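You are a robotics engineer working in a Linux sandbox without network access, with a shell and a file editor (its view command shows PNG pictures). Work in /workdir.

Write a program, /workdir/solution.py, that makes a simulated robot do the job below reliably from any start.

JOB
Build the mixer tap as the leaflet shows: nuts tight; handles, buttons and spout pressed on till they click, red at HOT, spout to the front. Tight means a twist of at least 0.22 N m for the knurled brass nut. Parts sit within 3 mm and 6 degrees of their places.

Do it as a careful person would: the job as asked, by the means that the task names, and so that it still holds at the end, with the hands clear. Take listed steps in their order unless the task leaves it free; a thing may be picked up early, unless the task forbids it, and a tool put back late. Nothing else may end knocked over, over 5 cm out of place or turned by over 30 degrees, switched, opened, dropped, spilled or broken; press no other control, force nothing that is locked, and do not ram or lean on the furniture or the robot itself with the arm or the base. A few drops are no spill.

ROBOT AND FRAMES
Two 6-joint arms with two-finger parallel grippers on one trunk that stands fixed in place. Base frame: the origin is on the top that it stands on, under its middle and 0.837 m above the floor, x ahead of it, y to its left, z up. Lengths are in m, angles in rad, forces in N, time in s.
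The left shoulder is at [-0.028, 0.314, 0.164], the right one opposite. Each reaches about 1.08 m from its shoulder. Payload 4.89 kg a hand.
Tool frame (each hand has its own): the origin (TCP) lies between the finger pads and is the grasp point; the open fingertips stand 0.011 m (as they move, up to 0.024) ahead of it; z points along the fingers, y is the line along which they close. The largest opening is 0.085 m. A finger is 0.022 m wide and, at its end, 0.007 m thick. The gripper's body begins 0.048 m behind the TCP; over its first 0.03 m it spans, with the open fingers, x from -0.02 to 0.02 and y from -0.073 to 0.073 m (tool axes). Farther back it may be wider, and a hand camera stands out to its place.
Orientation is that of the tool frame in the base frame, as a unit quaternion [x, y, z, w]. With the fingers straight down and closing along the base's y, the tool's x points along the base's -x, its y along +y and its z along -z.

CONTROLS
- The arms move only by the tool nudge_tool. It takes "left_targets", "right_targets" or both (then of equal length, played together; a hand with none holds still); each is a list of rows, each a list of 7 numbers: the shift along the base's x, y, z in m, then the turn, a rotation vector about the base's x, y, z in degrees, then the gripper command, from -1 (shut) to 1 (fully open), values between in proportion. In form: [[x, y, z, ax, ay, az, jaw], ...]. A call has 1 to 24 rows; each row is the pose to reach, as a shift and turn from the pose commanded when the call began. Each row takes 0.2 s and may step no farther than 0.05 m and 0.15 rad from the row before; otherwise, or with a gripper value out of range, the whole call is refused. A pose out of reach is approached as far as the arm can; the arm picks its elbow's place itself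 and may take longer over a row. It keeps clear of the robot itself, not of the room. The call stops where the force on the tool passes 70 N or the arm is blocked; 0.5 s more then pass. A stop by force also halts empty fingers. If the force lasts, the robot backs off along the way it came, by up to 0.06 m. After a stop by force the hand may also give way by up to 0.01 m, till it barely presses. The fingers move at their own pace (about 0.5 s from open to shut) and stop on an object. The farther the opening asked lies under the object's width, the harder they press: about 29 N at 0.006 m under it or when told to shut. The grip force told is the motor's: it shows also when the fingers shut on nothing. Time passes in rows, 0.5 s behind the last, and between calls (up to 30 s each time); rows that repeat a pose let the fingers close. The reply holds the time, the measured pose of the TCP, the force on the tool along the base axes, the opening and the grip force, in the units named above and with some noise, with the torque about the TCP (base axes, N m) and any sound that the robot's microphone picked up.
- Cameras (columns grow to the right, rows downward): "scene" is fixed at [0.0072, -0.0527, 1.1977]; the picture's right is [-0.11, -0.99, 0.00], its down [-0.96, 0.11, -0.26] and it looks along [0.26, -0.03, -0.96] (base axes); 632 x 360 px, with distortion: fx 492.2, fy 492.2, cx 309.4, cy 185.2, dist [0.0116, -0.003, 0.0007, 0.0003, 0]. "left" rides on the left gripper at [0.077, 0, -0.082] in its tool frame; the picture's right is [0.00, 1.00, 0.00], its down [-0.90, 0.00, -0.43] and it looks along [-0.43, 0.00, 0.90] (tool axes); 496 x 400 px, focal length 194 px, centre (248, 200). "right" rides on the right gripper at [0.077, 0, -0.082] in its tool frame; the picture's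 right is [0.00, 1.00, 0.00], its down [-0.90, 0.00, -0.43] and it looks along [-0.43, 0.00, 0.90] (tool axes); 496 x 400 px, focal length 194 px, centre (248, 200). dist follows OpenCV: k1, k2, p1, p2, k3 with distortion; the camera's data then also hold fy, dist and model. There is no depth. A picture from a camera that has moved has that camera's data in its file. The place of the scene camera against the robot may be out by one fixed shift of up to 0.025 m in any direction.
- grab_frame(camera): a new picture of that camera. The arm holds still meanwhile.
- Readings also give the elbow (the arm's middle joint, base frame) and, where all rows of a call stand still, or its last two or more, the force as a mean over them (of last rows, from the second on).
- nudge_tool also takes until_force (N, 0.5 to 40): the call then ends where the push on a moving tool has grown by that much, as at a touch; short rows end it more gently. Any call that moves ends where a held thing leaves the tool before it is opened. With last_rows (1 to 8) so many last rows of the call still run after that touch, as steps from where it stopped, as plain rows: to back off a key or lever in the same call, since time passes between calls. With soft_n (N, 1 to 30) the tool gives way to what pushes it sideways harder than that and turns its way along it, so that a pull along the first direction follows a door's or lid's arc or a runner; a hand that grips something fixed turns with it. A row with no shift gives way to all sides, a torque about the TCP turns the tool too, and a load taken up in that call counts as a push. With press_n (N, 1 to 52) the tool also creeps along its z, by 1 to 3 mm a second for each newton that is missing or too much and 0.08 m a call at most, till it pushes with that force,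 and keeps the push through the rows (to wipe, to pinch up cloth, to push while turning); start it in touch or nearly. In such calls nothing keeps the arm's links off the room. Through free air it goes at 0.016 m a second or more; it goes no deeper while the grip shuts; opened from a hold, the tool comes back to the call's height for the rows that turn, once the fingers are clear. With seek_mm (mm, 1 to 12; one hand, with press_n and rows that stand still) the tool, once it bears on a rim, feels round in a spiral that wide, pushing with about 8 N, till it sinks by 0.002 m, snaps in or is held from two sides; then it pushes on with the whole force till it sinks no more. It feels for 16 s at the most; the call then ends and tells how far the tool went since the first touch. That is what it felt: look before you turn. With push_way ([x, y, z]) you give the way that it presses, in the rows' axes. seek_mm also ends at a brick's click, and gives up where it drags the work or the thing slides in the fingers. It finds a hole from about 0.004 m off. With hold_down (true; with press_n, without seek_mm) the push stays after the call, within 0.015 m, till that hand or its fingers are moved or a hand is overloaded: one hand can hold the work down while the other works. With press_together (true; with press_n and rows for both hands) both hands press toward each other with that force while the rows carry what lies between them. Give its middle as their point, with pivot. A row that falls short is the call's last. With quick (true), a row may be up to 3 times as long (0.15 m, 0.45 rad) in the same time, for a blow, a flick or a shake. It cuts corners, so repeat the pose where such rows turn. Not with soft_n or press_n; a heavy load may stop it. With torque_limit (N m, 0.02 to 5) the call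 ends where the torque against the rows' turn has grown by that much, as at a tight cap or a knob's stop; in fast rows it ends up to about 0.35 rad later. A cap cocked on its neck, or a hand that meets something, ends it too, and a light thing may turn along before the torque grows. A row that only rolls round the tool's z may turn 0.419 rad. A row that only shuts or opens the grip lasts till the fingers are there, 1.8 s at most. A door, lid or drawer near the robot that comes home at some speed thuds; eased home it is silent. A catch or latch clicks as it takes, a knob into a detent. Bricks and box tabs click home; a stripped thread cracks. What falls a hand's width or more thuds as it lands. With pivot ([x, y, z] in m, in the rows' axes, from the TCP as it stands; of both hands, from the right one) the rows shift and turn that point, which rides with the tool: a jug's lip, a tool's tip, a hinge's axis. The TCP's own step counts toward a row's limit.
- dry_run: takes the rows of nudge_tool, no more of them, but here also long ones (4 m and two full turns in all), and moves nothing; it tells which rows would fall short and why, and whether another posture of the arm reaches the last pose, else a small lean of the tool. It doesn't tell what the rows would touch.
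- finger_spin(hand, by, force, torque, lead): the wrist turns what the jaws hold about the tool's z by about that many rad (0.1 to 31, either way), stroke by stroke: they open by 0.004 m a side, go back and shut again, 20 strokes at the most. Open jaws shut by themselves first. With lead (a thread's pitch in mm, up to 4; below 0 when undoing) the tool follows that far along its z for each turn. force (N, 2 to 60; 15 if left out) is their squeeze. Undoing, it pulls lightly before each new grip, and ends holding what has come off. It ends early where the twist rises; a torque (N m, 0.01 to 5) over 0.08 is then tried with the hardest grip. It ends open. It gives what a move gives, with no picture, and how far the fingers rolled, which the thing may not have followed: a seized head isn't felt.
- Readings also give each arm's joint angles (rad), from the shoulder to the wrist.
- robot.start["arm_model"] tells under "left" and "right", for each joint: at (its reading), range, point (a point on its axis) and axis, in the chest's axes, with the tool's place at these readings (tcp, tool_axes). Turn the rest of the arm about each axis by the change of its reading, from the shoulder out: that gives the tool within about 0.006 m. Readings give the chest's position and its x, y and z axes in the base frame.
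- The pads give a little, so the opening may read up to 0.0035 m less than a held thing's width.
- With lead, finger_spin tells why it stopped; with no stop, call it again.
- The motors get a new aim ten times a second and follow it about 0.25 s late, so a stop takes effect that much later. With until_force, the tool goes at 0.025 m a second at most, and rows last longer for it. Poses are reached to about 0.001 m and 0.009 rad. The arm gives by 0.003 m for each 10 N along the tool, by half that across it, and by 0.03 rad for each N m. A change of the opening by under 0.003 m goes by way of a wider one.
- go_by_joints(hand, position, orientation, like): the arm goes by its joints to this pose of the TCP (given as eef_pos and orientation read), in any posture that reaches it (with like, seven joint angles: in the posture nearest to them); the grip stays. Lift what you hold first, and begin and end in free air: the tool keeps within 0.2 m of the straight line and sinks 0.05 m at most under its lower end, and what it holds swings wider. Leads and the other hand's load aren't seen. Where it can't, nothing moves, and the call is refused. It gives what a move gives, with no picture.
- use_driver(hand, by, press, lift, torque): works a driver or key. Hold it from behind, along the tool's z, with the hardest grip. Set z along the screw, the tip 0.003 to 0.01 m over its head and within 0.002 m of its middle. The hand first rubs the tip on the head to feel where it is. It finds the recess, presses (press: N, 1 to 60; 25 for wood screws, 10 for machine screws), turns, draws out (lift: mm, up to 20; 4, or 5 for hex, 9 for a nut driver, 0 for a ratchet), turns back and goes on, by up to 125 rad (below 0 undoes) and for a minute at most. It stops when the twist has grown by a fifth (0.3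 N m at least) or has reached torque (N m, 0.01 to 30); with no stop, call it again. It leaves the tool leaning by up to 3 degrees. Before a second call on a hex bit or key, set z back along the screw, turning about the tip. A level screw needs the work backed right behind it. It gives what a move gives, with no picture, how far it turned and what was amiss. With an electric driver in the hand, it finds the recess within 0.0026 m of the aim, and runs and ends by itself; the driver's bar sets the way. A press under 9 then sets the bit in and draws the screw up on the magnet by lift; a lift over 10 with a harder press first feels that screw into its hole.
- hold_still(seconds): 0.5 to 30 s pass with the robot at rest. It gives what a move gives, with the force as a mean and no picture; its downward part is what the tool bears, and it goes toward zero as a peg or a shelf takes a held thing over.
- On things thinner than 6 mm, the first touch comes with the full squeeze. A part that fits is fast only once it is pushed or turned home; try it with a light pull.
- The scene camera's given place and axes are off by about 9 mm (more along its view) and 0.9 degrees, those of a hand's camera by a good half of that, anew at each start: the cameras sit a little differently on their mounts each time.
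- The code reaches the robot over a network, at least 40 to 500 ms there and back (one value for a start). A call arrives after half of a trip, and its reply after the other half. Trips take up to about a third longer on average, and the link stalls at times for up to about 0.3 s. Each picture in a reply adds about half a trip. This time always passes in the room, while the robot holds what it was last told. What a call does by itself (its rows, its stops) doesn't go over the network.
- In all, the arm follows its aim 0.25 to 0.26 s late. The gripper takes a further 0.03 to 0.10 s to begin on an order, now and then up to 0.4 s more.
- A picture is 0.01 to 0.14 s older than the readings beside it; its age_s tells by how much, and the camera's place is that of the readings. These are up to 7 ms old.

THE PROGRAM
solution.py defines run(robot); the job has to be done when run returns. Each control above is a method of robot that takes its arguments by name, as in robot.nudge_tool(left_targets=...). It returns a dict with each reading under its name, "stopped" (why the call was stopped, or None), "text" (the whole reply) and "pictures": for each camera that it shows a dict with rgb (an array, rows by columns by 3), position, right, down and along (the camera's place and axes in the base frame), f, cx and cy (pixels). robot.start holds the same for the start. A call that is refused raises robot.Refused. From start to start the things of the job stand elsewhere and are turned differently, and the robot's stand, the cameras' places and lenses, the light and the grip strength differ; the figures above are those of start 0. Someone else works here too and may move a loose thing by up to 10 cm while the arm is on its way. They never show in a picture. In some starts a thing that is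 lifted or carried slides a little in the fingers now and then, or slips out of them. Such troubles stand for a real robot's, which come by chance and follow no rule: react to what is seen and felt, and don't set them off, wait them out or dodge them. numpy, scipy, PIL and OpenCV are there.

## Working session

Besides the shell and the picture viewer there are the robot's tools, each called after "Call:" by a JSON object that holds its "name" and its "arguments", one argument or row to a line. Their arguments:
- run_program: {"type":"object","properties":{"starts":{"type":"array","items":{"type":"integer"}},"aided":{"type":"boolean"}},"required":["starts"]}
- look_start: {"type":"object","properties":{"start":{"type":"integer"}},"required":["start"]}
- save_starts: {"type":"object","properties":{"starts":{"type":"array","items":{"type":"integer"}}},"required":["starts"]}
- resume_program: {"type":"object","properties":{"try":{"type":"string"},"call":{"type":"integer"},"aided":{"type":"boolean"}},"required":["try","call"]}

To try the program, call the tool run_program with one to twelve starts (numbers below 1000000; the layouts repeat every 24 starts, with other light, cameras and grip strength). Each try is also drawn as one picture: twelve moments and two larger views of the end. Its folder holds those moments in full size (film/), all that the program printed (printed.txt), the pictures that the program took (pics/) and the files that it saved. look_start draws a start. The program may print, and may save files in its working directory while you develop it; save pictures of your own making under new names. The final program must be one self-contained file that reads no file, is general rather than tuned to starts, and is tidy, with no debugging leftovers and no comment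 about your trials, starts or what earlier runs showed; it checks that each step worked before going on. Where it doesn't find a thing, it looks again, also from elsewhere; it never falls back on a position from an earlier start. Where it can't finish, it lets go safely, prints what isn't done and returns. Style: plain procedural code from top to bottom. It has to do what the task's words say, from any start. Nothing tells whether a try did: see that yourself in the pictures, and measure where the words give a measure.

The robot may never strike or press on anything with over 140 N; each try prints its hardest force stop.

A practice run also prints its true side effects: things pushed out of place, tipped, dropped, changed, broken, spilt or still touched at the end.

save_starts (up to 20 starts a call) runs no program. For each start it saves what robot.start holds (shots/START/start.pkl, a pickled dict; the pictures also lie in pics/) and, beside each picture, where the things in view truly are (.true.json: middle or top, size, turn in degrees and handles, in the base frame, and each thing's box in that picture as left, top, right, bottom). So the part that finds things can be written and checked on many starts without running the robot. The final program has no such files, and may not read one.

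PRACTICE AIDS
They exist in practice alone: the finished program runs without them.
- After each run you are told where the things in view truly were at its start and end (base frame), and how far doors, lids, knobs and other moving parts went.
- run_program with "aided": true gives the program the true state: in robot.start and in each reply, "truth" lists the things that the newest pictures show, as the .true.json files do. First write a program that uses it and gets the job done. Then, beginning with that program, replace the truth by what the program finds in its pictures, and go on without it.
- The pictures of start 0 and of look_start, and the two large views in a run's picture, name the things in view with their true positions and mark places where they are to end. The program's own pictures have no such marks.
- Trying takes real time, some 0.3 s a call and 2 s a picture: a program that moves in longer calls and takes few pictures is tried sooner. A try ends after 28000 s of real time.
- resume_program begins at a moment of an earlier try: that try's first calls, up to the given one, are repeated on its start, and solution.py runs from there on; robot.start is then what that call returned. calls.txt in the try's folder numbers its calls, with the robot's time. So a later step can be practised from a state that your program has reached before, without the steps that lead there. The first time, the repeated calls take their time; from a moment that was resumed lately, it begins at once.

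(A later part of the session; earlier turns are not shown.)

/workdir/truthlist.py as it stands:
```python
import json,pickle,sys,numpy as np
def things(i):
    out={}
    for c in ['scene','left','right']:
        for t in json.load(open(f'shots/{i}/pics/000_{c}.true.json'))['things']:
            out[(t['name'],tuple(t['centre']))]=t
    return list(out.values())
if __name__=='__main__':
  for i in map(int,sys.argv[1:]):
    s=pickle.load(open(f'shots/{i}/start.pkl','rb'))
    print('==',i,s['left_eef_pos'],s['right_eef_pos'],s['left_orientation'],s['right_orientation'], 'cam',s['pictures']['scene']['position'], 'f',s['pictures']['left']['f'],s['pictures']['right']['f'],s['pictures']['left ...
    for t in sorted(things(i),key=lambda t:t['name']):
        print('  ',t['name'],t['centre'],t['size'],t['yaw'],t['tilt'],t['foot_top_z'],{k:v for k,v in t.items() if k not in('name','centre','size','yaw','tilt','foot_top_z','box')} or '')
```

```bash
cd /workdir; python3 truthlist.py $(seq 0 25) 48 | grep -E "==|mixer" | cut -c1-260
```

```text
== 0 [0.4658, -0.0916, 0.3086] [0.2072, -0.9204, 0.2611] [0.0, 1.0, 0.0, 0.0] [0.0, 1.0, 0.0, 0.0] cam [ 0.0072 -0.0527  1.1977] f 193.5 193.5 (400, 496, 3) [0.06, 0.42, 0.0] [0.06, -0.42, 0.0] [0.0001, 0.0003, 0.1641]
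   mixer body [0.263, -0.043, 0.028] [0.24, 0.11, 0.056] 22.0 0 [0.0, 0.056] 
== 1 [0.4743, -0.0204, 0.2969] [0.2073, -0.9199, 0.2748] [0.0, 1.0, 0.0, 0.0] [0.0, 1.0, 0.0, 0.0] cam [-0.0846 -0.0578  0.8239] f 193.5 193.5 (400, 496, 3) [0.06, 0.42, 0.0] [0.06, -0.42, 0.0] [0.0001, -0.0, 0.1639]
   mixer body [0.341, -0.046, 0.029] [0.24, 0.11, 0.056] -104.0 0 [0.0, 0.058] 
== 2 [0.5606, -0.023, 0.3077] [0.2075, -0.9162, 0.3003] [0.0, 1.0, 0.0, 0.0] [0.0, 1.0, 0.0, 0.0] cam [-0.1242  0.3838  1.3548] f 193.5 193.5 (400, 496, 3) [0.06, 0.42, 0.0] [0.06, -0.42, 0.0] [-0.0002, 0.0002, 0.1639]
   mixer body [0.421, -0.139, 0.028] [0.24, 0.11, 0.056] 76.0 0 [0.0, 0.056] 
== 3 [0.4727, -0.045, 0.288] [0.2079, -0.9131, 0.3126] [0.0, 1.0, 0.0, 0.0] [0.0, 1.0, 0.0, 0.0] cam [-0.1439 -1.1659  0.5547] f 193.5 193.5 (400, 496, 3) [0.06, 0.42, 0.0] [0.06, -0.42, 0.0] [0.0001, -0.0, 0.164]
   mixer body [0.344, -0.124, 0.028] [0.24, 0.11, 0.056] 93.0 0 [0.0, 0.056] 
== 4 [0.4704, -0.0632, 0.2519] [0.2077, -0.9136, 0.3358] [0.0, 1.0, 0.0, 0.0] [0.0, 1.0, 0.0, 0.0] cam [-0.0848 -0.0333  0.8121] f 193.5 193.5 (400, 496, 3) [0.06, 0.42, 0.0] [0.06, -0.42, 0.0] [-0.0, 0.0002, 0.164]
   mixer body [0.322, -0.103, 0.028] [0.24, 0.11, 0.056] -94.0 0 [0.0, 0.056] 
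== 5 [0.3861, -0.0423, 0.302] [0.2878, -0.7651, 0.3349] [0.0, 1.0, 0.0, 0.0] [0.0, 1.0, 0.001, -0.001] cam [-0.0885 -0.0573  0.8206] f 193.5 193.5 (400, 496, 3) [0.06, 0.42, 0.0] [0.06, -0.42, 0.0] [-0.0, -0.0001, 0.164]
   mixer body [0.337, -0.049, 0.028] [0.24, 0.11, 0.056] -89.0 0 [0.0, 0.056] 
== 6 [0.3838, -0.0606, 0.2846] [0.157, -0.7982, 0.3279] [0.0, 1.0, 0.0, 0.0] [0.0, 1.0, 0.0, 0.0] cam [-0.0922 -0.0405  0.8095] f 193.5 193.5 (400, 496, 3) [0.06, 0.42, 0.0] [0.06, -0.42, 0.0] [-0.0, 0.0001, 0.1641]
   mixer body [0.224, -0.008, 0.028] [0.24, 0.11, 0.056] 112.0 0 [0.0, 0.056] 
== 7 [0.4744, -0.0194, 0.2583] [0.3714, -0.4206, 0.3489] [0.0, 1.0, 0.0, 0.0] [0.0, 1.0, 0.0, 0.0] cam [ 0.0266 -0.9237  0.4915] f 193.5 193.5 (400, 496, 3) [0.06, 0.42, 0.0] [0.06, -0.42, 0.0] [0.0001, -0.0001, 0.164]
   mixer body [0.423, -0.061, 0.028] [0.24, 0.11, 0.056] -59.0 0 [0.0, 0.056] 
== 8 [0.5603, 0.0312, 0.2286] [0.3252, -0.7635, 0.2731] [0.0, 1.0, 0.0, 0.0] [0.0, 1.0, -0.001, 0.0] cam [-0.0308  0.3673  1.0183] f 193.5 193.5 (400, 496, 3) [0.06, 0.42, 0.0] [0.06, -0.42, 0.0] [0.0001, -0.0001, 0.164]
   mixer body [0.288, 0.097, 0.028] [0.24, 0.11, 0.056] -34.0 0 [0.0, 0.056] 
== 9 [0.4743, -0.0209, 0.2543] [0.1357, -0.7843, 0.2995] [0.0, 1.0, 0.0, 0.0] [0.0, 1.0, -0.001, -0.001] cam [-0.3978  0.4957  1.1955] f 193.5 193.5 (400, 496, 3) [0.06, 0.42, 0.0] [0.06, -0.42, 0.0] [-0.0, -0.0, 0.164]
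   mixer body [0.315, 0.0, 0.028] [0.24, 0.11, 0.056] -4.0 0 [0.0, 0.056] 
== 10 [0.4746, -0.0046, 0.2547] [0.3066, -0.7692, 0.2599] [0.0, 1.0, 0.0, 0.0] [0.0, 1.0, 0.0, 0.0] cam [-0.0899 -0.0371  0.8098] f 193.5 193.5 (400, 496, 3) [0.06, 0.42, 0.0] [0.06, -0.42, 0.0] [0.0, -0.0001, 0.164]
   mixer body [0.329, 0.029, 0.028] [0.24, 0.11, 0.056] -178.0 0 [0.0, 0.056] 
== 11 [0.4716, -0.0529, 0.2773] [0.2918, -0.7675, 0.2926] [0.0, 1.0, 0.0, 0.0] [0.0, 1.0, 0.0, 0.0] cam [-0.0846 -0.0319  0.8117] f 193.5 193.5 (400, 496, 3) [0.06, 0.42, 0.0] [0.06, -0.42, 0.0] [-0.0, 0.0001, 0.164]
   mixer body [0.248, 0.023, 0.028] [0.24, 0.11, 0.056] -175.0 0 [0.0, 0.056] 
== 12 [0.4661, -0.0903, 0.2527] [0.1734, -0.814, 0.3381] [0.0, 1.0, 0.0, 0.0] [0.0, 1.0, -0.001, 0.0] cam [-0.0832 -0.0248  0.8109] f 193.5 193.5 (400, 496, 3) [0.06, 0.42, 0.0] [0.06, -0.42, 0.0] [0.0001, 0.0, 0.1639]
   mixer body [0.257, -0.015, 0.028] [0.24, 0.11, 0.056] -30.0 0 [0.0, 0.056] 
== 13 [0.4718, -0.0528, 0.2791] [0.173, -0.8136, 0.3166] [0.0, 1.0, 0.0, 0.0] [0.0, 1.0, 0.0, 0.0] cam [-0.0961 -0.0429  0.8079] f 193.5 193.5 (400, 496, 3) [0.06, 0.42, 0.0] [0.06, -0.42, 0.0] [0.0001, 0.0002, 0.1641]
   mixer body [0.281, -0.027, 0.028] [0.24, 0.11, 0.056] 34.0 0 [0.0, 0.056] 
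== 14 [0.4737, -0.0312, 0.2786] [0.2072, -0.9192, 0.3376] [0.0, 1.0, 0.0, 0.0] [0.0, 1.0, 0.0, 0.0] cam [-0.1138 -1.2283  0.3654] f 193.5 193.5 (400, 496, 3) [0.06, 0.42, 0.0] [0.06, -0.42, 0.0] [0.0001, 0.0001, 0.1638]
   mixer body [0.327, -0.119, 0.028] [0.24, 0.11, 0.056] -94.0 0 [0.0, 0.056] 
== 15 [0.3863, -0.0438, 0.3005] [0.207, -0.9207, 0.321] [0.0, 1.0, 0.0, 0.0] [0.0, 1.0, 0.0, 0.0] cam [-0.1044 -0.0573  0.8102] f 193.5 193.5 (400, 496, 3) [0.06, 0.42, 0.0] [0.06, -0.42, 0.0] [0.0, 0.0001, 0.164]
   mixer body [0.287, -0.129, 0.028] [0.24, 0.11, 0.056] -98.0 0 [0.0, 0.056] 
== 16 [0.3838, -0.0592, 0.3161] [0.3086, -0.7812, 0.2839] [0.0, 1.0, 0.0, 0.0] [0.0, 1.0, 0.0, 0.0] cam [-0.131   0.308   1.0022] f 193.5 193.5 (400, 496, 3) [0.06, 0.42, 0.0] [0.06, -0.42, 0.0] [-0.0, -0.0001, 0.1641]
   mixer body [0.212, -0.005, 0.028] [0.24, 0.11, 0.056] -171.0 0 [0.0, 0.056] 
== 17 [0.4744, -0.0125, 0.2792] [0.2071, -0.9203, 0.3319] [0.0, 1.0, 0.0, 0.0] [0.0, 1.0, 0.0, 0.0] cam [-0.1732  0.339   1.3492] f 193.5 193.5 (400, 496, 3) [0.06, 0.42, 0.0] [0.06, -0.42, 0.0] [-0.0001, -0.0, 0.1641]
   mixer body [0.396, -0.096, 0.029] [0.24, 0.11, 0.056] -101.0 0 [0.0, 0.058] 
== 18 [0.5599, -0.0367, 0.3173] [0.2073, -0.9192, 0.296] [0.0, 1.0, 0.0, 0.0] [0.0, 1.0, 0.0, 0.0] cam [-0.0039  0.365   0.9722] f 193.5 193.5 (400, 496, 3) [0.06, 0.42, 0.0] [0.06, -0.42, 0.0] [0.0001, -0.0, 0.1641]
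   mixer body [0.289, -0.072, 0.028] [0.24, 0.11, 0.056] -43.0 0 [0.0, 0.056] 
== 19 [0.4745, -0.0125, 0.2772] [0.2072, -0.9217, 0.3456] [0.0, 1.0, 0.0, 0.0] [0.0, 1.0, 0.0, 0.0] cam [-0.3488 -1.5245  0.5864] f 193.5 193.5 (400, 496, 3) [0.06, 0.42, 0.0] [0.06, -0.42, 0.0] [-0.0001, 0.0001, 0.1639]
   mixer body [0.371, -0.144, 0.028] [0.24, 0.11, 0.056] 2.0 0 [0.0, 0.056] 
== 20 [0.4711, -0.0575, 0.2287] [0.2079, -0.9142, 0.2783] [0.0, 1.0, 0.0, 0.0] [0.0, 1.0, 0.0, 0.0] cam [-0.1004 -0.058   0.8128] f 193.5 193.5 (400, 496, 3) [0.06, 0.42, 0.0] [0.06, -0.42, 0.0] [-0.0001, 0.0001, 0.164]
   mixer body [0.249, -0.123, 0.028] [0.24, 0.11, 0.056] 1.0 0 [0.0, 0.056] 
== 21 [0.3883, -0.0079, 0.3349] [0.2977, -0.7719, 0.3085] [0.0, 1.0, 0.0, 0.0] [0.0, 1.0, -0.001, 0.0] cam [-0.0754 -0.0557  0.8312] f 193.5 193.5 (400, 496, 3) [0.06, 0.42, 0.0] [0.06, -0.42, 0.0] [0.0001, -0.0001, 0.164]
   mixer body [0.357, -0.038, 0.028] [0.24, 0.11, 0.056] -97.0 0 [0.0, 0.056] 
== 22 [0.4746, -0.0157, 0.2954] [0.1454, -0.7799, 0.2856] [0.0, 1.0, 0.0, 0.0] [0.0, 1.0, -0.001, 0.0] cam [-0.0669 -0.0379  0.8302] f 193.5 193.5 (400, 496, 3) [0.06, 0.42, 0.0] [0.06, -0.42, 0.0] [0.0002, -0.0, 0.1641]
   mixer body [0.368, 0.009, 0.028] [0.24, 0.11, 0.056] 177.0 0 [0.0, 0.056] 
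== 23 [0.3838, -0.0611, 0.3354] [0.207, -0.9212, 0.3255] [0.0, 1.0, 0.0, 0.0] [0.0, 1.0, 0.0, 0.0] cam [-0.4172 -1.4128  0.5639] f 193.5 193.5 (400, 496, 3) [0.06, 0.42, 0.0] [0.06, -0.42, 0.0] [0.0002, 0.0001, 0.164]
   mixer body [0.318, -0.111, 0.028] [0.24, 0.11, 0.056] 7.0 0 [0.0, 0.056] 
== 24 [0.4713, -0.0587, 0.25] [0.2076, -0.9167, 0.3106] [0.0, 1.0, 0.0, 0.0] [0.0, 1.0, 0.0, 0.0] cam [0.0418 0.3678 1.0026] f 193.5 193.5 (400, 496, 3) [0.06, 0.42, 0.0] [0.06, -0.42, 0.0] [0.0001, -0.0, 0.1639]
   mixer body [0.263, -0.043, 0.028] [0.24, 0.11, 0.056] 22.0 0 [0.0, 0.056] 
== 25 [0.3871, -0.0336, 0.3324] [0.2074, -0.9186, 0.2807] [0.0, 1.0, 0.0, 0.0] [0.0, 1.0, 0.0, 0.0] cam [-0.0831 -0.0278  0.8116] f 193.5 193.5 (400, 496, 3) [0.06, 0.42, 0.0] [0.06, -0.42, 0.0] [0.0, -0.0001, 0.164]
   mixer body [0.341, -0.046, 0.029] [0.24, 0.11, 0.056] -104.0 0 [0.0, 0.058] 
== 48 [0.4742, -0.0211, 0.281] [0.2072, -0.9171, 0.3353] [0.0, 1.0, 0.0, 0.0] [0.0, 1.0, 0.0, 0.0] cam [-0.186   0.3792  1.3435] f 193.5 193.5 (400, 496, 3) [0.06, 0.42, 0.0] [0.06, -0.42, 0.0] [0.0, 0.0, 0.1641]
   mixer body [0.263, -0.043, 0.028] [0.24, 0.11, 0.056] 22.0 0 [0.0, 0.056] 
```

```bash
cd /workdir; cat > explib.py <<'E'
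import numpy as np, pickle, cv2, time
from scipy.spatial.transform import Rotation as Rot
S = {}
def begin(robot):
    S['robot']=robot; S['r']=robot.start
    S['jaw']={'left':1.0,'right':1.0}
    S['n']=0
def pose(h):
    r=S['r']; return np.array(r[h+'_eef_pos']), Rot.from_quat(r[h+'_orientation'])
def down(yaw=0, pitch=0):
    return Rot.from_euler('z',yaw,degrees=True)*Rot.from_euler('y',-pitch,degrees=True)*Rot.from_quat([0,1,0,0])
def call(name,**kw):
    r=getattr(S['robot'],name)(**kw)
    if 'left_eef_pos' in r: S['r']=r
    return r
def move(h,p=None,R=None,jaw=None,step=0.04,rstep=0.14,hold=0,**kw):
    if jaw is not None: S['jaw'][h]=jaw
    while True:
        p0,R0=pose(h)
        d=np.zeros(3) if p is None else np.array(p)-p0
        w=np.zeros(3) if R is None else (R*R0.inv()).as_rotvec()
        n=max(1,int(np.ceil(max(np.linalg.norm(d)/step,np.linalg.norm(w)/rstep))))
        m=min(n,24-hold)
        rows=[[*map(float,d*k/n),*map(float,np.degrees(w)*k/n),S['jaw'][h]] for k in range(1,m+1)]
        if m==n: rows+= [rows[-1]]*hold
        r=call('nudge_tool',**{h+'_targets':rows},**kw)
        if m==n or r['stopped']: return r
def jawof(w): return float(np.clip(w/0.085*2-1,-1,1))
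def snap(c,name=None):
    r=call('grab_frame',camera=c)
    S['n']+=1
    d=dict(r['pictures'][c]); d['truth']=r.get('truth'); d['read']={k:v for k,v in S['r'].items() if k not in('pictures','truth')}
    pickle.dump(d,open(f"s{S['n']:03d}_{name or c}.pkl",'wb'))
    return r
E
cat > mk.sh <<'E'
#!/bin/bash
cat explib.py $1 > solution.py
E
chmod +x mk.sh
cat > e1.py <<'E'
def run(robot):
    begin(robot)
    print(robot.start['truth'])
    r=move('left',[0.42,-0.12,0.25],down(0,30)); print(r['text']); print(r.keys())
    r=snap('left'); print(r['text']); print(r.keys())
    r=move('left',[0.50,-0.12,0.22],down(0,30)); snap('left')
    r=move('left',[0.50,-0.22,0.22],down(0,30)); snap('left')
    print(r['text'])
    r=move('left',[0.40,-0.22,0.25],down(0,0)); snap('left')
    r=move('left',[0.36,-0.35,0.2],down(0,0)); snap('left')
    print(r['text'])
E
./mk.sh e1.py
```

```text
(no output)
```

Call:
{"name": "run_program", "arguments": {
  "starts": [0],
  "aided": true
}}

```text
start 0: the program ran to its end; ended at 7 s after 10 calls; force stops 0; side effects: none; picture: runs/003_start0/film.png
truly, at the start (base frame, m): mixer body middle [0.263, -0.043, 0.028], turned 22.0 degrees; orange seal middle [0.247, -0.285, 0.022], turned -90.0 degrees; orange seal middle [0.247, -0.345, 0.022], turned -90.0 degrees; orange seal middle [0.247, -0.405, 0.022], turned -90.0 degrees; valve cartridge middle [0.498, -0.222, 0.026], turned -35.0 degrees; bell cover middle [0.216, -0.222, 0.017], turned 90.0 degrees; valve cartridge middle [0.497, -0.554, 0.026], turned -127.0 degrees; bell cover middle [0.474, -0.154, 0.017], turned 55.0 degrees; riser pipe middle [0.442, -0.38, 0.061], turned -90.0 degrees; coil spring middle [0.512, -0.439, 0.03],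 turned -122.0 degrees; black collar middle [0.188, -0.553, 0.005], turned 112.0 degrees; knurled brass nut middle [0.437, -0.073, 0.007], turned 94.0 degrees; knurled brass nut middle [0.295, -0.439, 0.017], turned 117.0 degrees; knurled brass nut middle [0.189, -0.38, 0.007], turned -123.0 degrees; cross handle middle [0.377, -0.441, 0.025], turned -90.0 degrees; cross handle middle [0.371, -0.535, 0.025], turned -73.0 degrees
truly, at the end (base frame, m): mixer body middle [0.263, -0.043, 0.028], turned 22.0 degrees; orange seal middle [0.247, -0.285, 0.022], turned -90.0 degrees; orange seal middle [0.247, -0.345, 0.022], turned -90.0 degrees; orange seal middle [0.247, -0.405, 0.022], turned -90.0 degrees; valve cartridge middle [0.498, -0.222, 0.026], turned -35.0 degrees; bell cover middle [0.216, -0.222, 0.017], turned 90.0 degrees; valve cartridge middle [0.497, -0.554, 0.026], turned -127.0 degrees; bell cover middle [0.474, -0.154, 0.017], turned 55.0 degrees; riser pipe middle [0.442, -0.38, 0.061], turned -90.0 degrees; coil spring middle [0.512, -0.439, 0.03], turned -122.0 degrees; black collar middle [0.188, -0.553, 0.005], turned 112.0 degrees; knurled brass nut middle [0.437, -0.073, 0.007], turned 94.0 degrees; knurled brass nut middle [0.295, -0.439, 0.017], turned 117.0 degrees; knurled brass nut middle [0.189, -0.38, 0.007], turned -123.0 degrees; cross handle middle [0.377, -0.441, 0.025], turned -90.0 degrees; red button middle [0.247, -0.465, 0.024], turned -90.0 degrees
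0]
right_wrist_force: [-0.5, -0.4, 0.2]
right_torque: [0.03, -0.01, -0.01]
right_grip_width: 0.0855
right_gripper_force: 0.1
right_joint angles: [-1.545, 0.051, 0.0, 1.738, 1.789, 1.571, -1.545]
right_elbow: [0.0674, -0.4395, 0.5905]
left joints allow a turn about the tool's z of: [3.84, -2.094]
chest position: [0.0001, 0.0003, 0.1641]
chest axes: [[1.0, 0.0, 0.0], [0.0, 1.0, 0.0], [0.0, 0.0, 1.0]]
dict_keys(['stopped', 'text', 'clock', 'left_eef_pos', 'left_orientation', 'left_wrist_force', 'left_torque', 'left_grip_width', 'left_gripper_force', 'left_joint angles', 'left_elbow', 'right_eef_pos', 'right_orientation', 'right_wrist_force', 'right_torque', 'right_grip_width', 'right_gripper_force', 'right_joint angles', 'right_elbow', "left joints allow a turn about the tool's z of", 'chest position', 'chest axes', 'truth', 'pictures'])
taken
dict_keys(['stopped', 'text', 'taken', 'truth', 'pictures'])
clock: 4.1
left_eef_pos: [0.4993, -0.2185, 0.2191]
left_orientation: [-0.003, 0.966, 0.001, 0.259]
left_wrist_force: [-0.7, 0.7, -0.3]
left_torque: [0.03, -0.01, 0.03]
left_grip_width: 0.0851
left_gripper_force: 0.2
left_joint angles: [0.92, 0.585, 0.0, 1.302, 2.222, 1.983, 0.859]
left_elbow: [0.1965, 0.2297, 0.5202]
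right_eef_pos: [0.2071, -0.9205, 0.2612]
right_orientation: [0.0, 1.0, 0.0, 0.0]
right_wrist_force: [-0.4, -0.9, 0.8]
right_torque: [-0.01, 0.01, -0.05]
right_grip_width: 0.0855
right_gripper_force: 0.0
right_joint angles: [-1.545, 0.051, 0.0, 1.74, 1.791, 1.571, -1.545]
right_elbow: [0.0674, -0.4395, 0.5905]
left joints allow a turn about the tool's z of: [3.84, -2.094]
chest position: [0.0001, 0.0003, 0.1641]
chest axes: [[1.0, 0.0, 0.0], [0.0, 1.0, 0.0], [0.0, 0.0, 1.0]]
clock: 7.1
left_eef_pos: [0.3594, -0.3505, 0.197]
left_orientation: [0.001, 1.0, 0.0, 0.0]
left_wrist_force: [0.0, -0.3, 0.0]
left_torque: [-0.01, 0.0, 0.0]
left_grip_width: 0.0851
left_gripper_force: 0.1
left_joint angles: [1.038, 0.866, 0.0, 0.705, 1.571, 1.571, 1.035]
left_elbow: [0.2194, 0.1356, 0.438]
right_eef_pos: [0.2072, -0.9204, 0.2612]
right_orientation: [0.0, 1.0, 0.0, 0.0]
right_wrist_force: [0.5, -0.1, -0.5]
right_torque: [-0.05, -0.01, -0.01]
right_grip_width: 0.0855
right_gripper_force: 0.1
right_joint angles: [-1.545, 0.051, 0.0, 1.74, 1.791, 1.571, -1.545]
right_elbow: [0.0674, -0.4395, 0.5905]
left joints allow a turn about the tool's z of: [4.014, -1.92]
chest position: [0.0001, 0.0003, 0.1641]
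chest axes: [[1.0, 0.0, 0.0], [0.0, 1.0, 0.0], [0.0, 0.0, 1.0]]
```

```bash
cd /workdir; ls -R runs/003_start0 | head -70; cat runs/003_start0/calls.txt; head -c 1500 runs/003_start0/printed.txt; python3 -c "
import cv2,numpy as np,pickle,glob
fs=sorted(glob.glob('runs/003_start0/*.pkl'))
ims=[cv2.resize(pickle.load(open(f,'rb'))['rgb'][::-1,::-1,::-1].copy(),None,fx=2,fy=2,interpolation=cv2.INTER_CUBIC) for f in fs]
cv2.imwrite('v/a.png',np.vstack([np.hstack(ims[:2]),np.hstack(ims[3:5])]))
"
```

```text
runs/003_start0:
calls.txt
film
film.png
pics
printed.txt
s001_left.pkl
s002_left.pkl
s003_left.pkl
s004_left.pkl
s005_left.pkl
solution.py

runs/003_start0/film:
00_0s.png
01_0s.png
02_0s.png
03_6s.png
04_6s.png
05_6s.png
06_6s.png
07_6s.png
08_6s.png
09_7s.png
10_7s.png
11_7s.png

runs/003_start0/pics:
000_left.json
000_left.png
000_right.json
000_right.png
000_scene.json
000_scene.png
002_left.json
002_left.png
004_left.json
004_left.png
006_left.json
006_left.png
009_left.json
009_left.png
011_left.json
011_left.png
1 1.4 s nudge_tool
2 1.5 s grab_frame
3 2.7 s nudge_tool
4 2.8 s grab_frame
5 4.1 s nudge_tool
6 4.2 s grab_frame
7 5.6 s nudge_tool
8 5.7 s grab_frame
9 7.1 s nudge_tool
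10 7.2 s grab_frame
[{'name': 'mixer body', 'centre': [0.263, -0.043, 0.028], 'size': [0.24, 0.11, 0.056], 'yaw': 22.0, 'tilt': 0, 'foot_top_z': [0.0, 0.056]}, {'name': 'orange seal', 'centre': [0.247, -0.285, 0.022], 'size': [0.018, 0.018, 0.006], 'yaw': -90.0, 'tilt': 0, 'foot_top_z': [0.019, 0.025]}, {'name': 'orange seal', 'centre': [0.247, -0.345, 0.022], 'size': [0.018, 0.018, 0.006], 'yaw': -90.0, 'tilt': 0, 'foot_top_z': [0.019, 0.025]}, {'name': 'orange seal', 'centre': [0.247, -0.405, 0.022], 'size': [0.018, 0.018, 0.006], 'yaw': -90.0, 'tilt': 0, 'foot_top_z': [0.019, 0.025]}, {'name': 'valve cartridge', 'centre': [0.498, -0.222, 0.026], 'size': [0.025, 0.025, 0.052], 'yaw': -35.0, 'tilt': 0, 'foot_top_z': [0.0, 0.053]}, {'name': 'bell cover', 'centre': [0.216, -0.222, 0.017], 'size': [0.044, 0.044, 0.034], 'yaw': 90.0, 'tilt': 0, 'foot_top_z': [0.0, 0.034]}, {'name': 'valve cartridge', 'centre': [0.497, -0.554, 0.026], 'size': [0.025, 0.025, 0.052], 'yaw': -127.0, 'tilt': 0, 'foot_top_z': [0.0, 0.053]}, {'name': 'bell cover', 'centre': [0.474, -0.154, 0.017], 'size': [0.044, 0.044, 0.034], 'yaw': 55.0, 'tilt': 0, 'foot_top_z': [0.0, 0.034]}, {'name': 'riser pipe', 'centre': [0.442, -0.38, 0.061], 'size': [0.025, 0.025, 0.102], 'yaw': -90.0, 'tilt': 0, 'foot_top_z': [0.01, 0.112]}, {'name': 'coil spring', 'centre': [0.512, -0.439, 0.03], 'size': [0.026, 0.024, 0.06], 'yaw': -122.0, 'tilt': 0, 'foot_top_z': [0.0, 0.06]}, {'name': 'black collar', 'centre': [0.188, -0.553, 0.005], 'size'
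```

View /workdir/v/a.png

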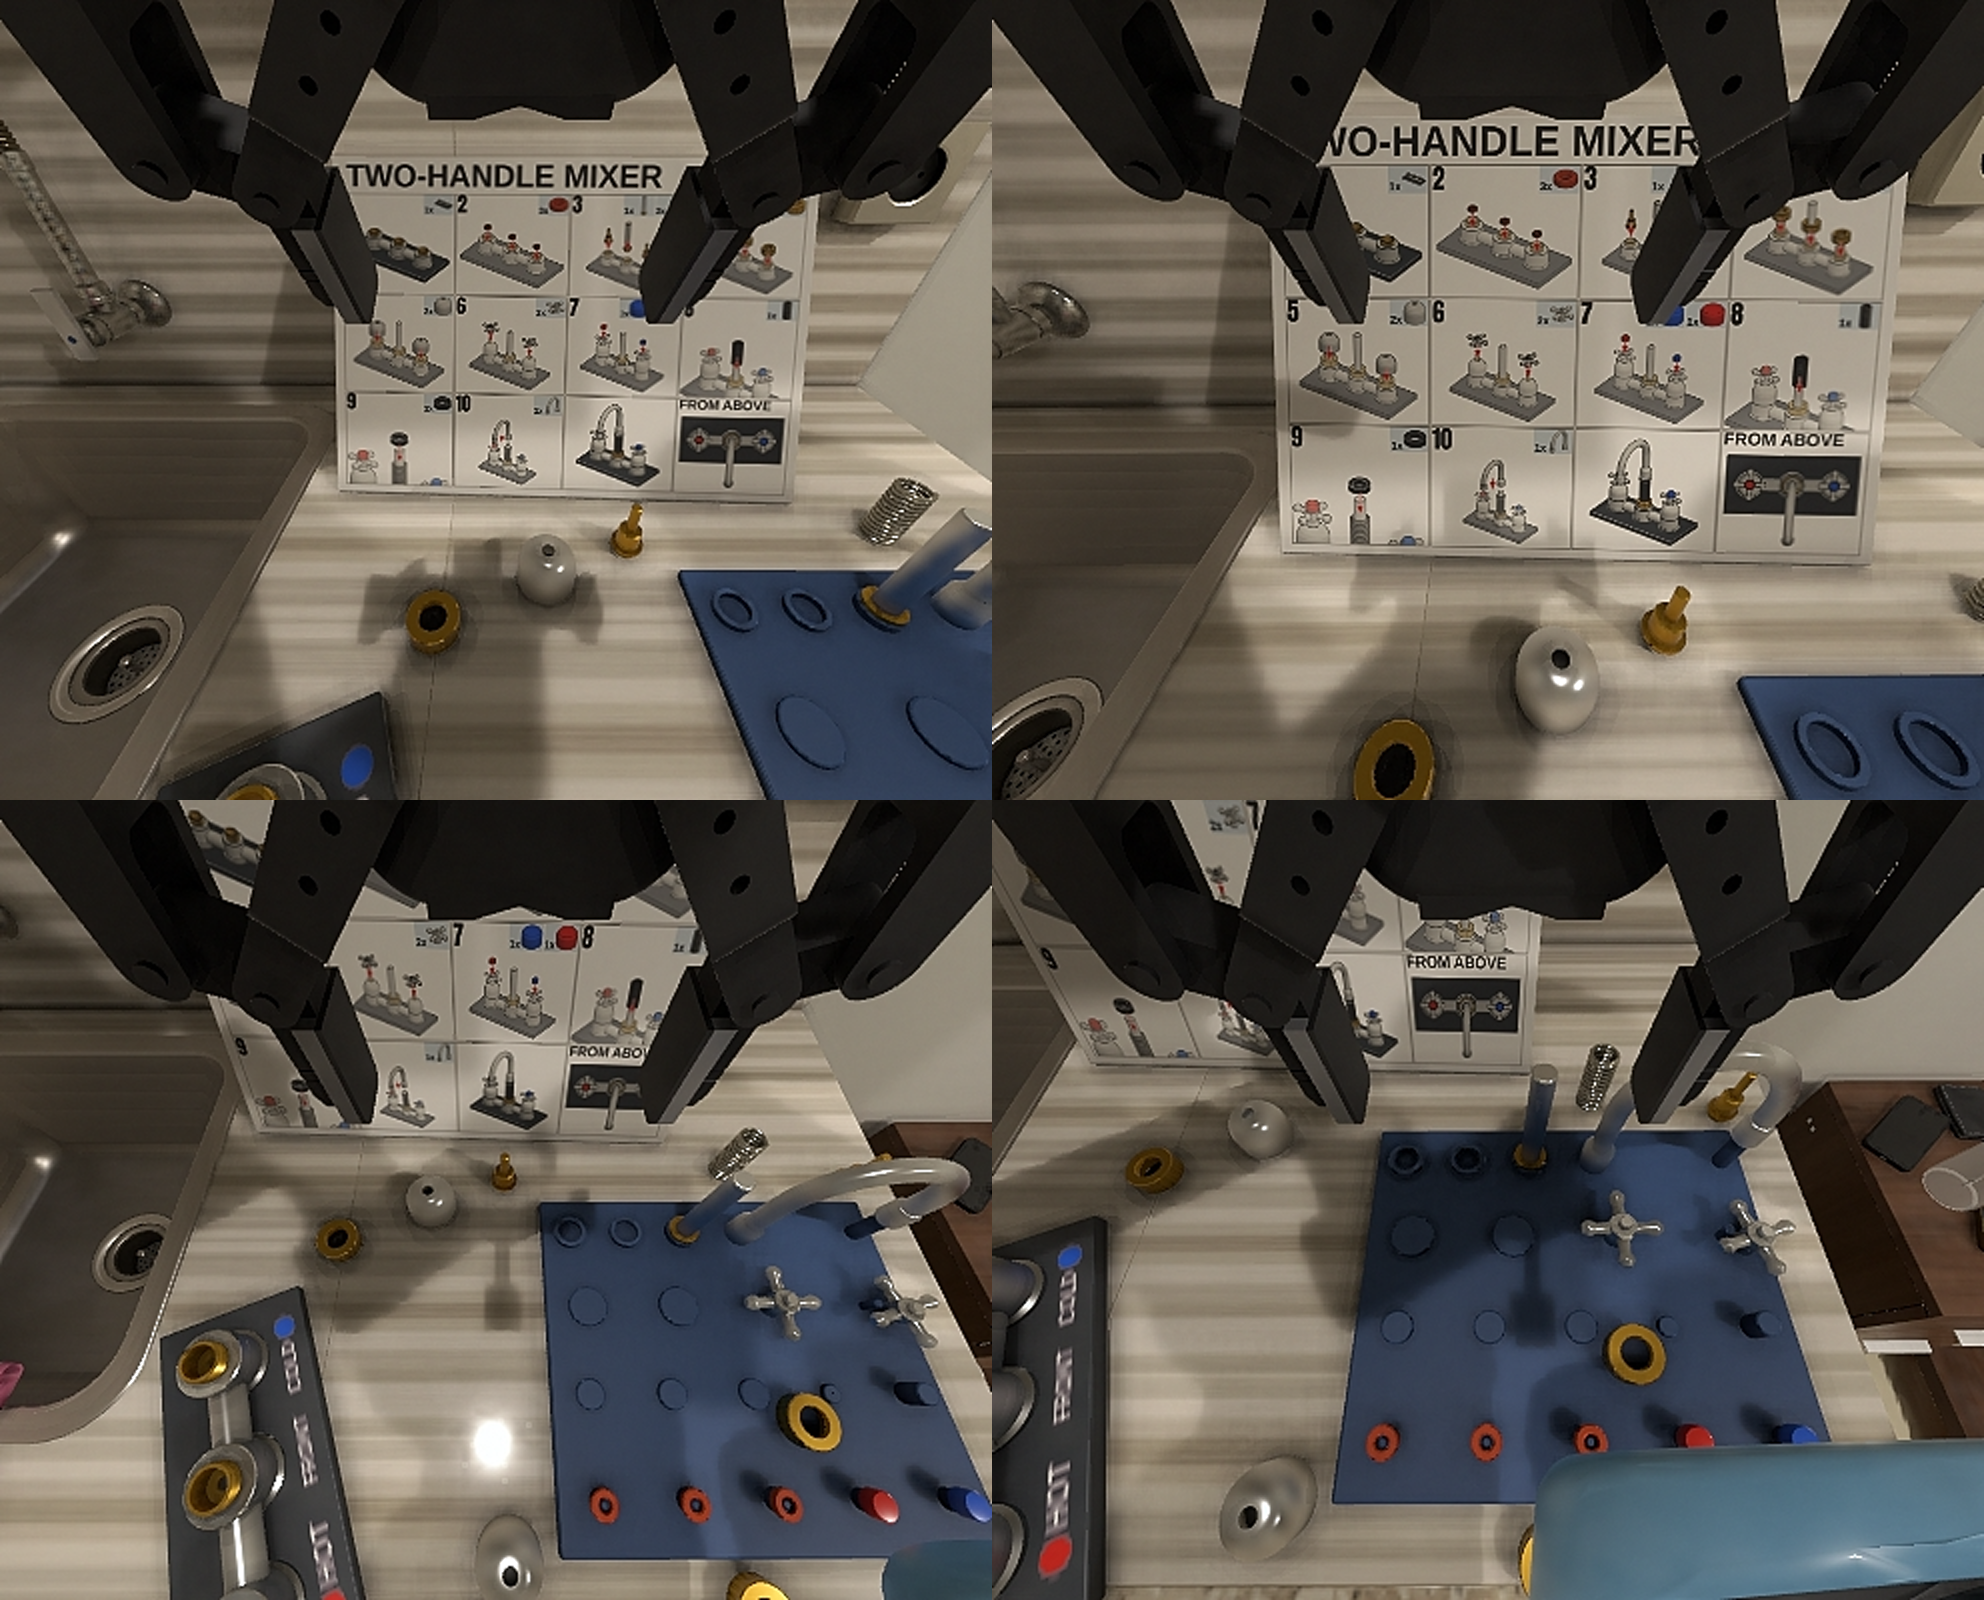

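```bash
cd /workdir; cat > geo.py <<'E'
import numpy as np,cv2,pickle
def proj(p,X):
    d=np.asarray(X,float)-p['position']; z=d@p['along']
    return np.stack([p['cx']+p['f']*(d@p['right'])/z,p['cy']+p['f']*(d@p['down'])/z],-1)
def ray(p,u,v):
    d=p['along']+p['right']*(u-p['cx'])/p['f']+p['down']*(v-p['cy'])/p['f']; return d/np.linalg.norm(d)
def tri(ps,uvs):
    A=np.zeros((3,3));b=np.zeros(3)
    for p,(u,v) in zip(ps,uvs):
        d=ray(p,u,v);M=np.eye(3)-np.outer(d,d);A+=M;b+=M@p['position']
    return np.linalg.solve(A,b)
def onz(p,u,v,z):
    d=ray(p,u,v); return p['position']+d*(z-p['position'][2])/d[2]
def load(f): return pickle.load(open(f,'rb'))
E
python3 -c "
from geo import *
import glob
ps=[load(f) for f in sorted(glob.glob('runs/003_start0/*.pkl'))]
f=lambda x,y:(495.5-x/2,399.5-y/2)
print(onz(ps[0],*f(337,492),0),onz(ps[0],*f(793,503),0))
print(tri(ps[:2],[f(457,295),f(1430-992,298)]),tri(ps[:2],[f(457,195),f(1428-992,165)]),tri(ps[:2],[f(455,393),f(1430-992,425)]))
print(onz(ps[0],*f(300,385),0),onz(ps[0],*f(850,388),0))
"
```

```text
[0.56322527 0.03040982 0.        ] [ 0.55165067 -0.3945563   0.        ]
[ 0.59586111 -0.09091259  0.18050863] [ 0.66356018 -0.08765428  0.23884154] [ 0.60429872 -0.08254501  0.08633778]
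[0.75086196 0.14406931 0.        ] [ 0.7464505  -0.59272383  0.        ]
```

```bash
cd /workdir; cat > e1.py <<'E'
def run(robot):
    begin(robot)
    move('left',[0.46,-0.02,0.27],down(0,35))
    for x,z,ys in [(0.595,0.28,[-0.035,-0.135,-0.235,-0.335]),(0.565,0.19,[-0.335,-0.235,-0.135,-0.035]),(0.535,0.115,[-0.035,-0.135,-0.235,-0.32])]:
        for y in ys:
            r=move('left',[x,y,z],down(0,35),hold=2)
            print(r['stopped'],r['left_eef_pos'])
            snap('left')
E
./mk.sh e1.py
```

```text
(no output)
```

Call:
{"name": "run_program", "arguments": {
  "starts": [0]
}}

```text
start 0: the program ran to its end; ended at 23 s after 25 calls; force stops 0; side effects: none; picture: runs/004_start0/film.png
truly, at the start (base frame, m): mixer body middle [0.263, -0.043, 0.028], turned 22.0 degrees; orange seal middle [0.247, -0.285, 0.022], turned -90.0 degrees; orange seal middle [0.247, -0.345, 0.022], turned -90.0 degrees; orange seal middle [0.247, -0.405, 0.022], turned -90.0 degrees; valve cartridge middle [0.498, -0.222, 0.026], turned -35.0 degrees; bell cover middle [0.216, -0.222, 0.017], turned 90.0 degrees; valve cartridge middle [0.497, -0.554, 0.026], turned -127.0 degrees; bell cover middle [0.474, -0.154, 0.017], turned 55.0 degrees; riser pipe middle [0.442, -0.38, 0.061], turned -90.0 degrees; coil spring middle [0.512, -0.439, 0.03], turned -122.0 degrees; black collar middle [0.188, -0.553, 0.005], turned 112.0 degrees; knurled brass nut middle [0.437, -0.073, 0.007], turned 94.0 degrees; knurled brass nut middle [0.295, -0.439, 0.017], turned 117.0 degrees; knurled brass nut middle [0.189, -0.38, 0.007], turned -123.0 degrees; cross handle middle [0.377, -0.441, 0.025], turned -90.0 degrees; cross handle middle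 [0.371, -0.535, 0.025], turned -73.0 degrees
truly, at the end (base frame, m): mixer body middle [0.263, -0.043, 0.028], turned 22.0 degrees; orange seal middle [0.247, -0.285, 0.022], turned -90.0 degrees; orange seal middle [0.247, -0.345, 0.022], turned -90.0 degrees; valve cartridge middle [0.498, -0.222, 0.026], turned -35.0 degrees; bell cover middle [0.216, -0.222, 0.017], turned 90.0 degrees; valve cartridge middle [0.497, -0.554, 0.026], turned -127.0 degrees; bell cover middle [0.474, -0.154, 0.017], turned 55.0 degrees; riser pipe middle [0.442, -0.38, 0.061], turned -90.0 degrees; coil spring middle [0.512, -0.439, 0.03], turned -122.0 degrees; black collar middle [0.188, -0.553, 0.005], turned 112.0 degrees; knurled brass nut middle [0.437, -0.073, 0.007], turned 94.0 degrees; knurled brass nut middle [0.189, -0.38, 0.007], turned -123.0 degrees; cross handle middle [0.377, -0.441, 0.025], turned -90.0 degrees; cross handle middle [0.371, -0.535, 0.025], turned -73.0 degrees; blue button middle [0.247, -0.525, 0.024], turned -90.0 degrees; swan neck middle [0.442, -0.484, 0.072], turned 0.0 degrees
None [0.5955, -0.0354, 0.2798]
None [0.594, -0.1339, 0.2796]
None [0.5967, -0.235, 0.2816]
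None [0.5957, -0.3349, 0.2764]
None [0.5629, -0.3356, 0.1914]
None [0.5653, -0.2354, 0.1905]
None [0.5646, -0.1349, 0.1923]
None [0.5662, -0.0353, 0.1899]
None [0.5343, -0.0338, 0.1153]
None [0.5347, -0.1359, 0.1149]
None [0.536, -0.2357, 0.1129]
None [0.5339, -0.3198, 0.1162]
```

```bash
cd /workdir; python3 -c "
import cv2,numpy as np,pickle,glob
fs=sorted(glob.glob('runs/004_start0/*.pkl'))
ims=[cv2.resize(pickle.load(open(f,'rb'))['rgb'][::-1,::-1,::-1][110:380,100:396].copy(),None,fx=1.65,fy=1.65,interpolation=cv2.INTER_CUBIC) for f in fs]
cv2.imwrite('v/a.png',np.vstack([np.hstack(ims[:4]),np.hstack(ims[4:8][::-1]),np.hstack(ims[8:])]))
"
```

```text
(no output)
```

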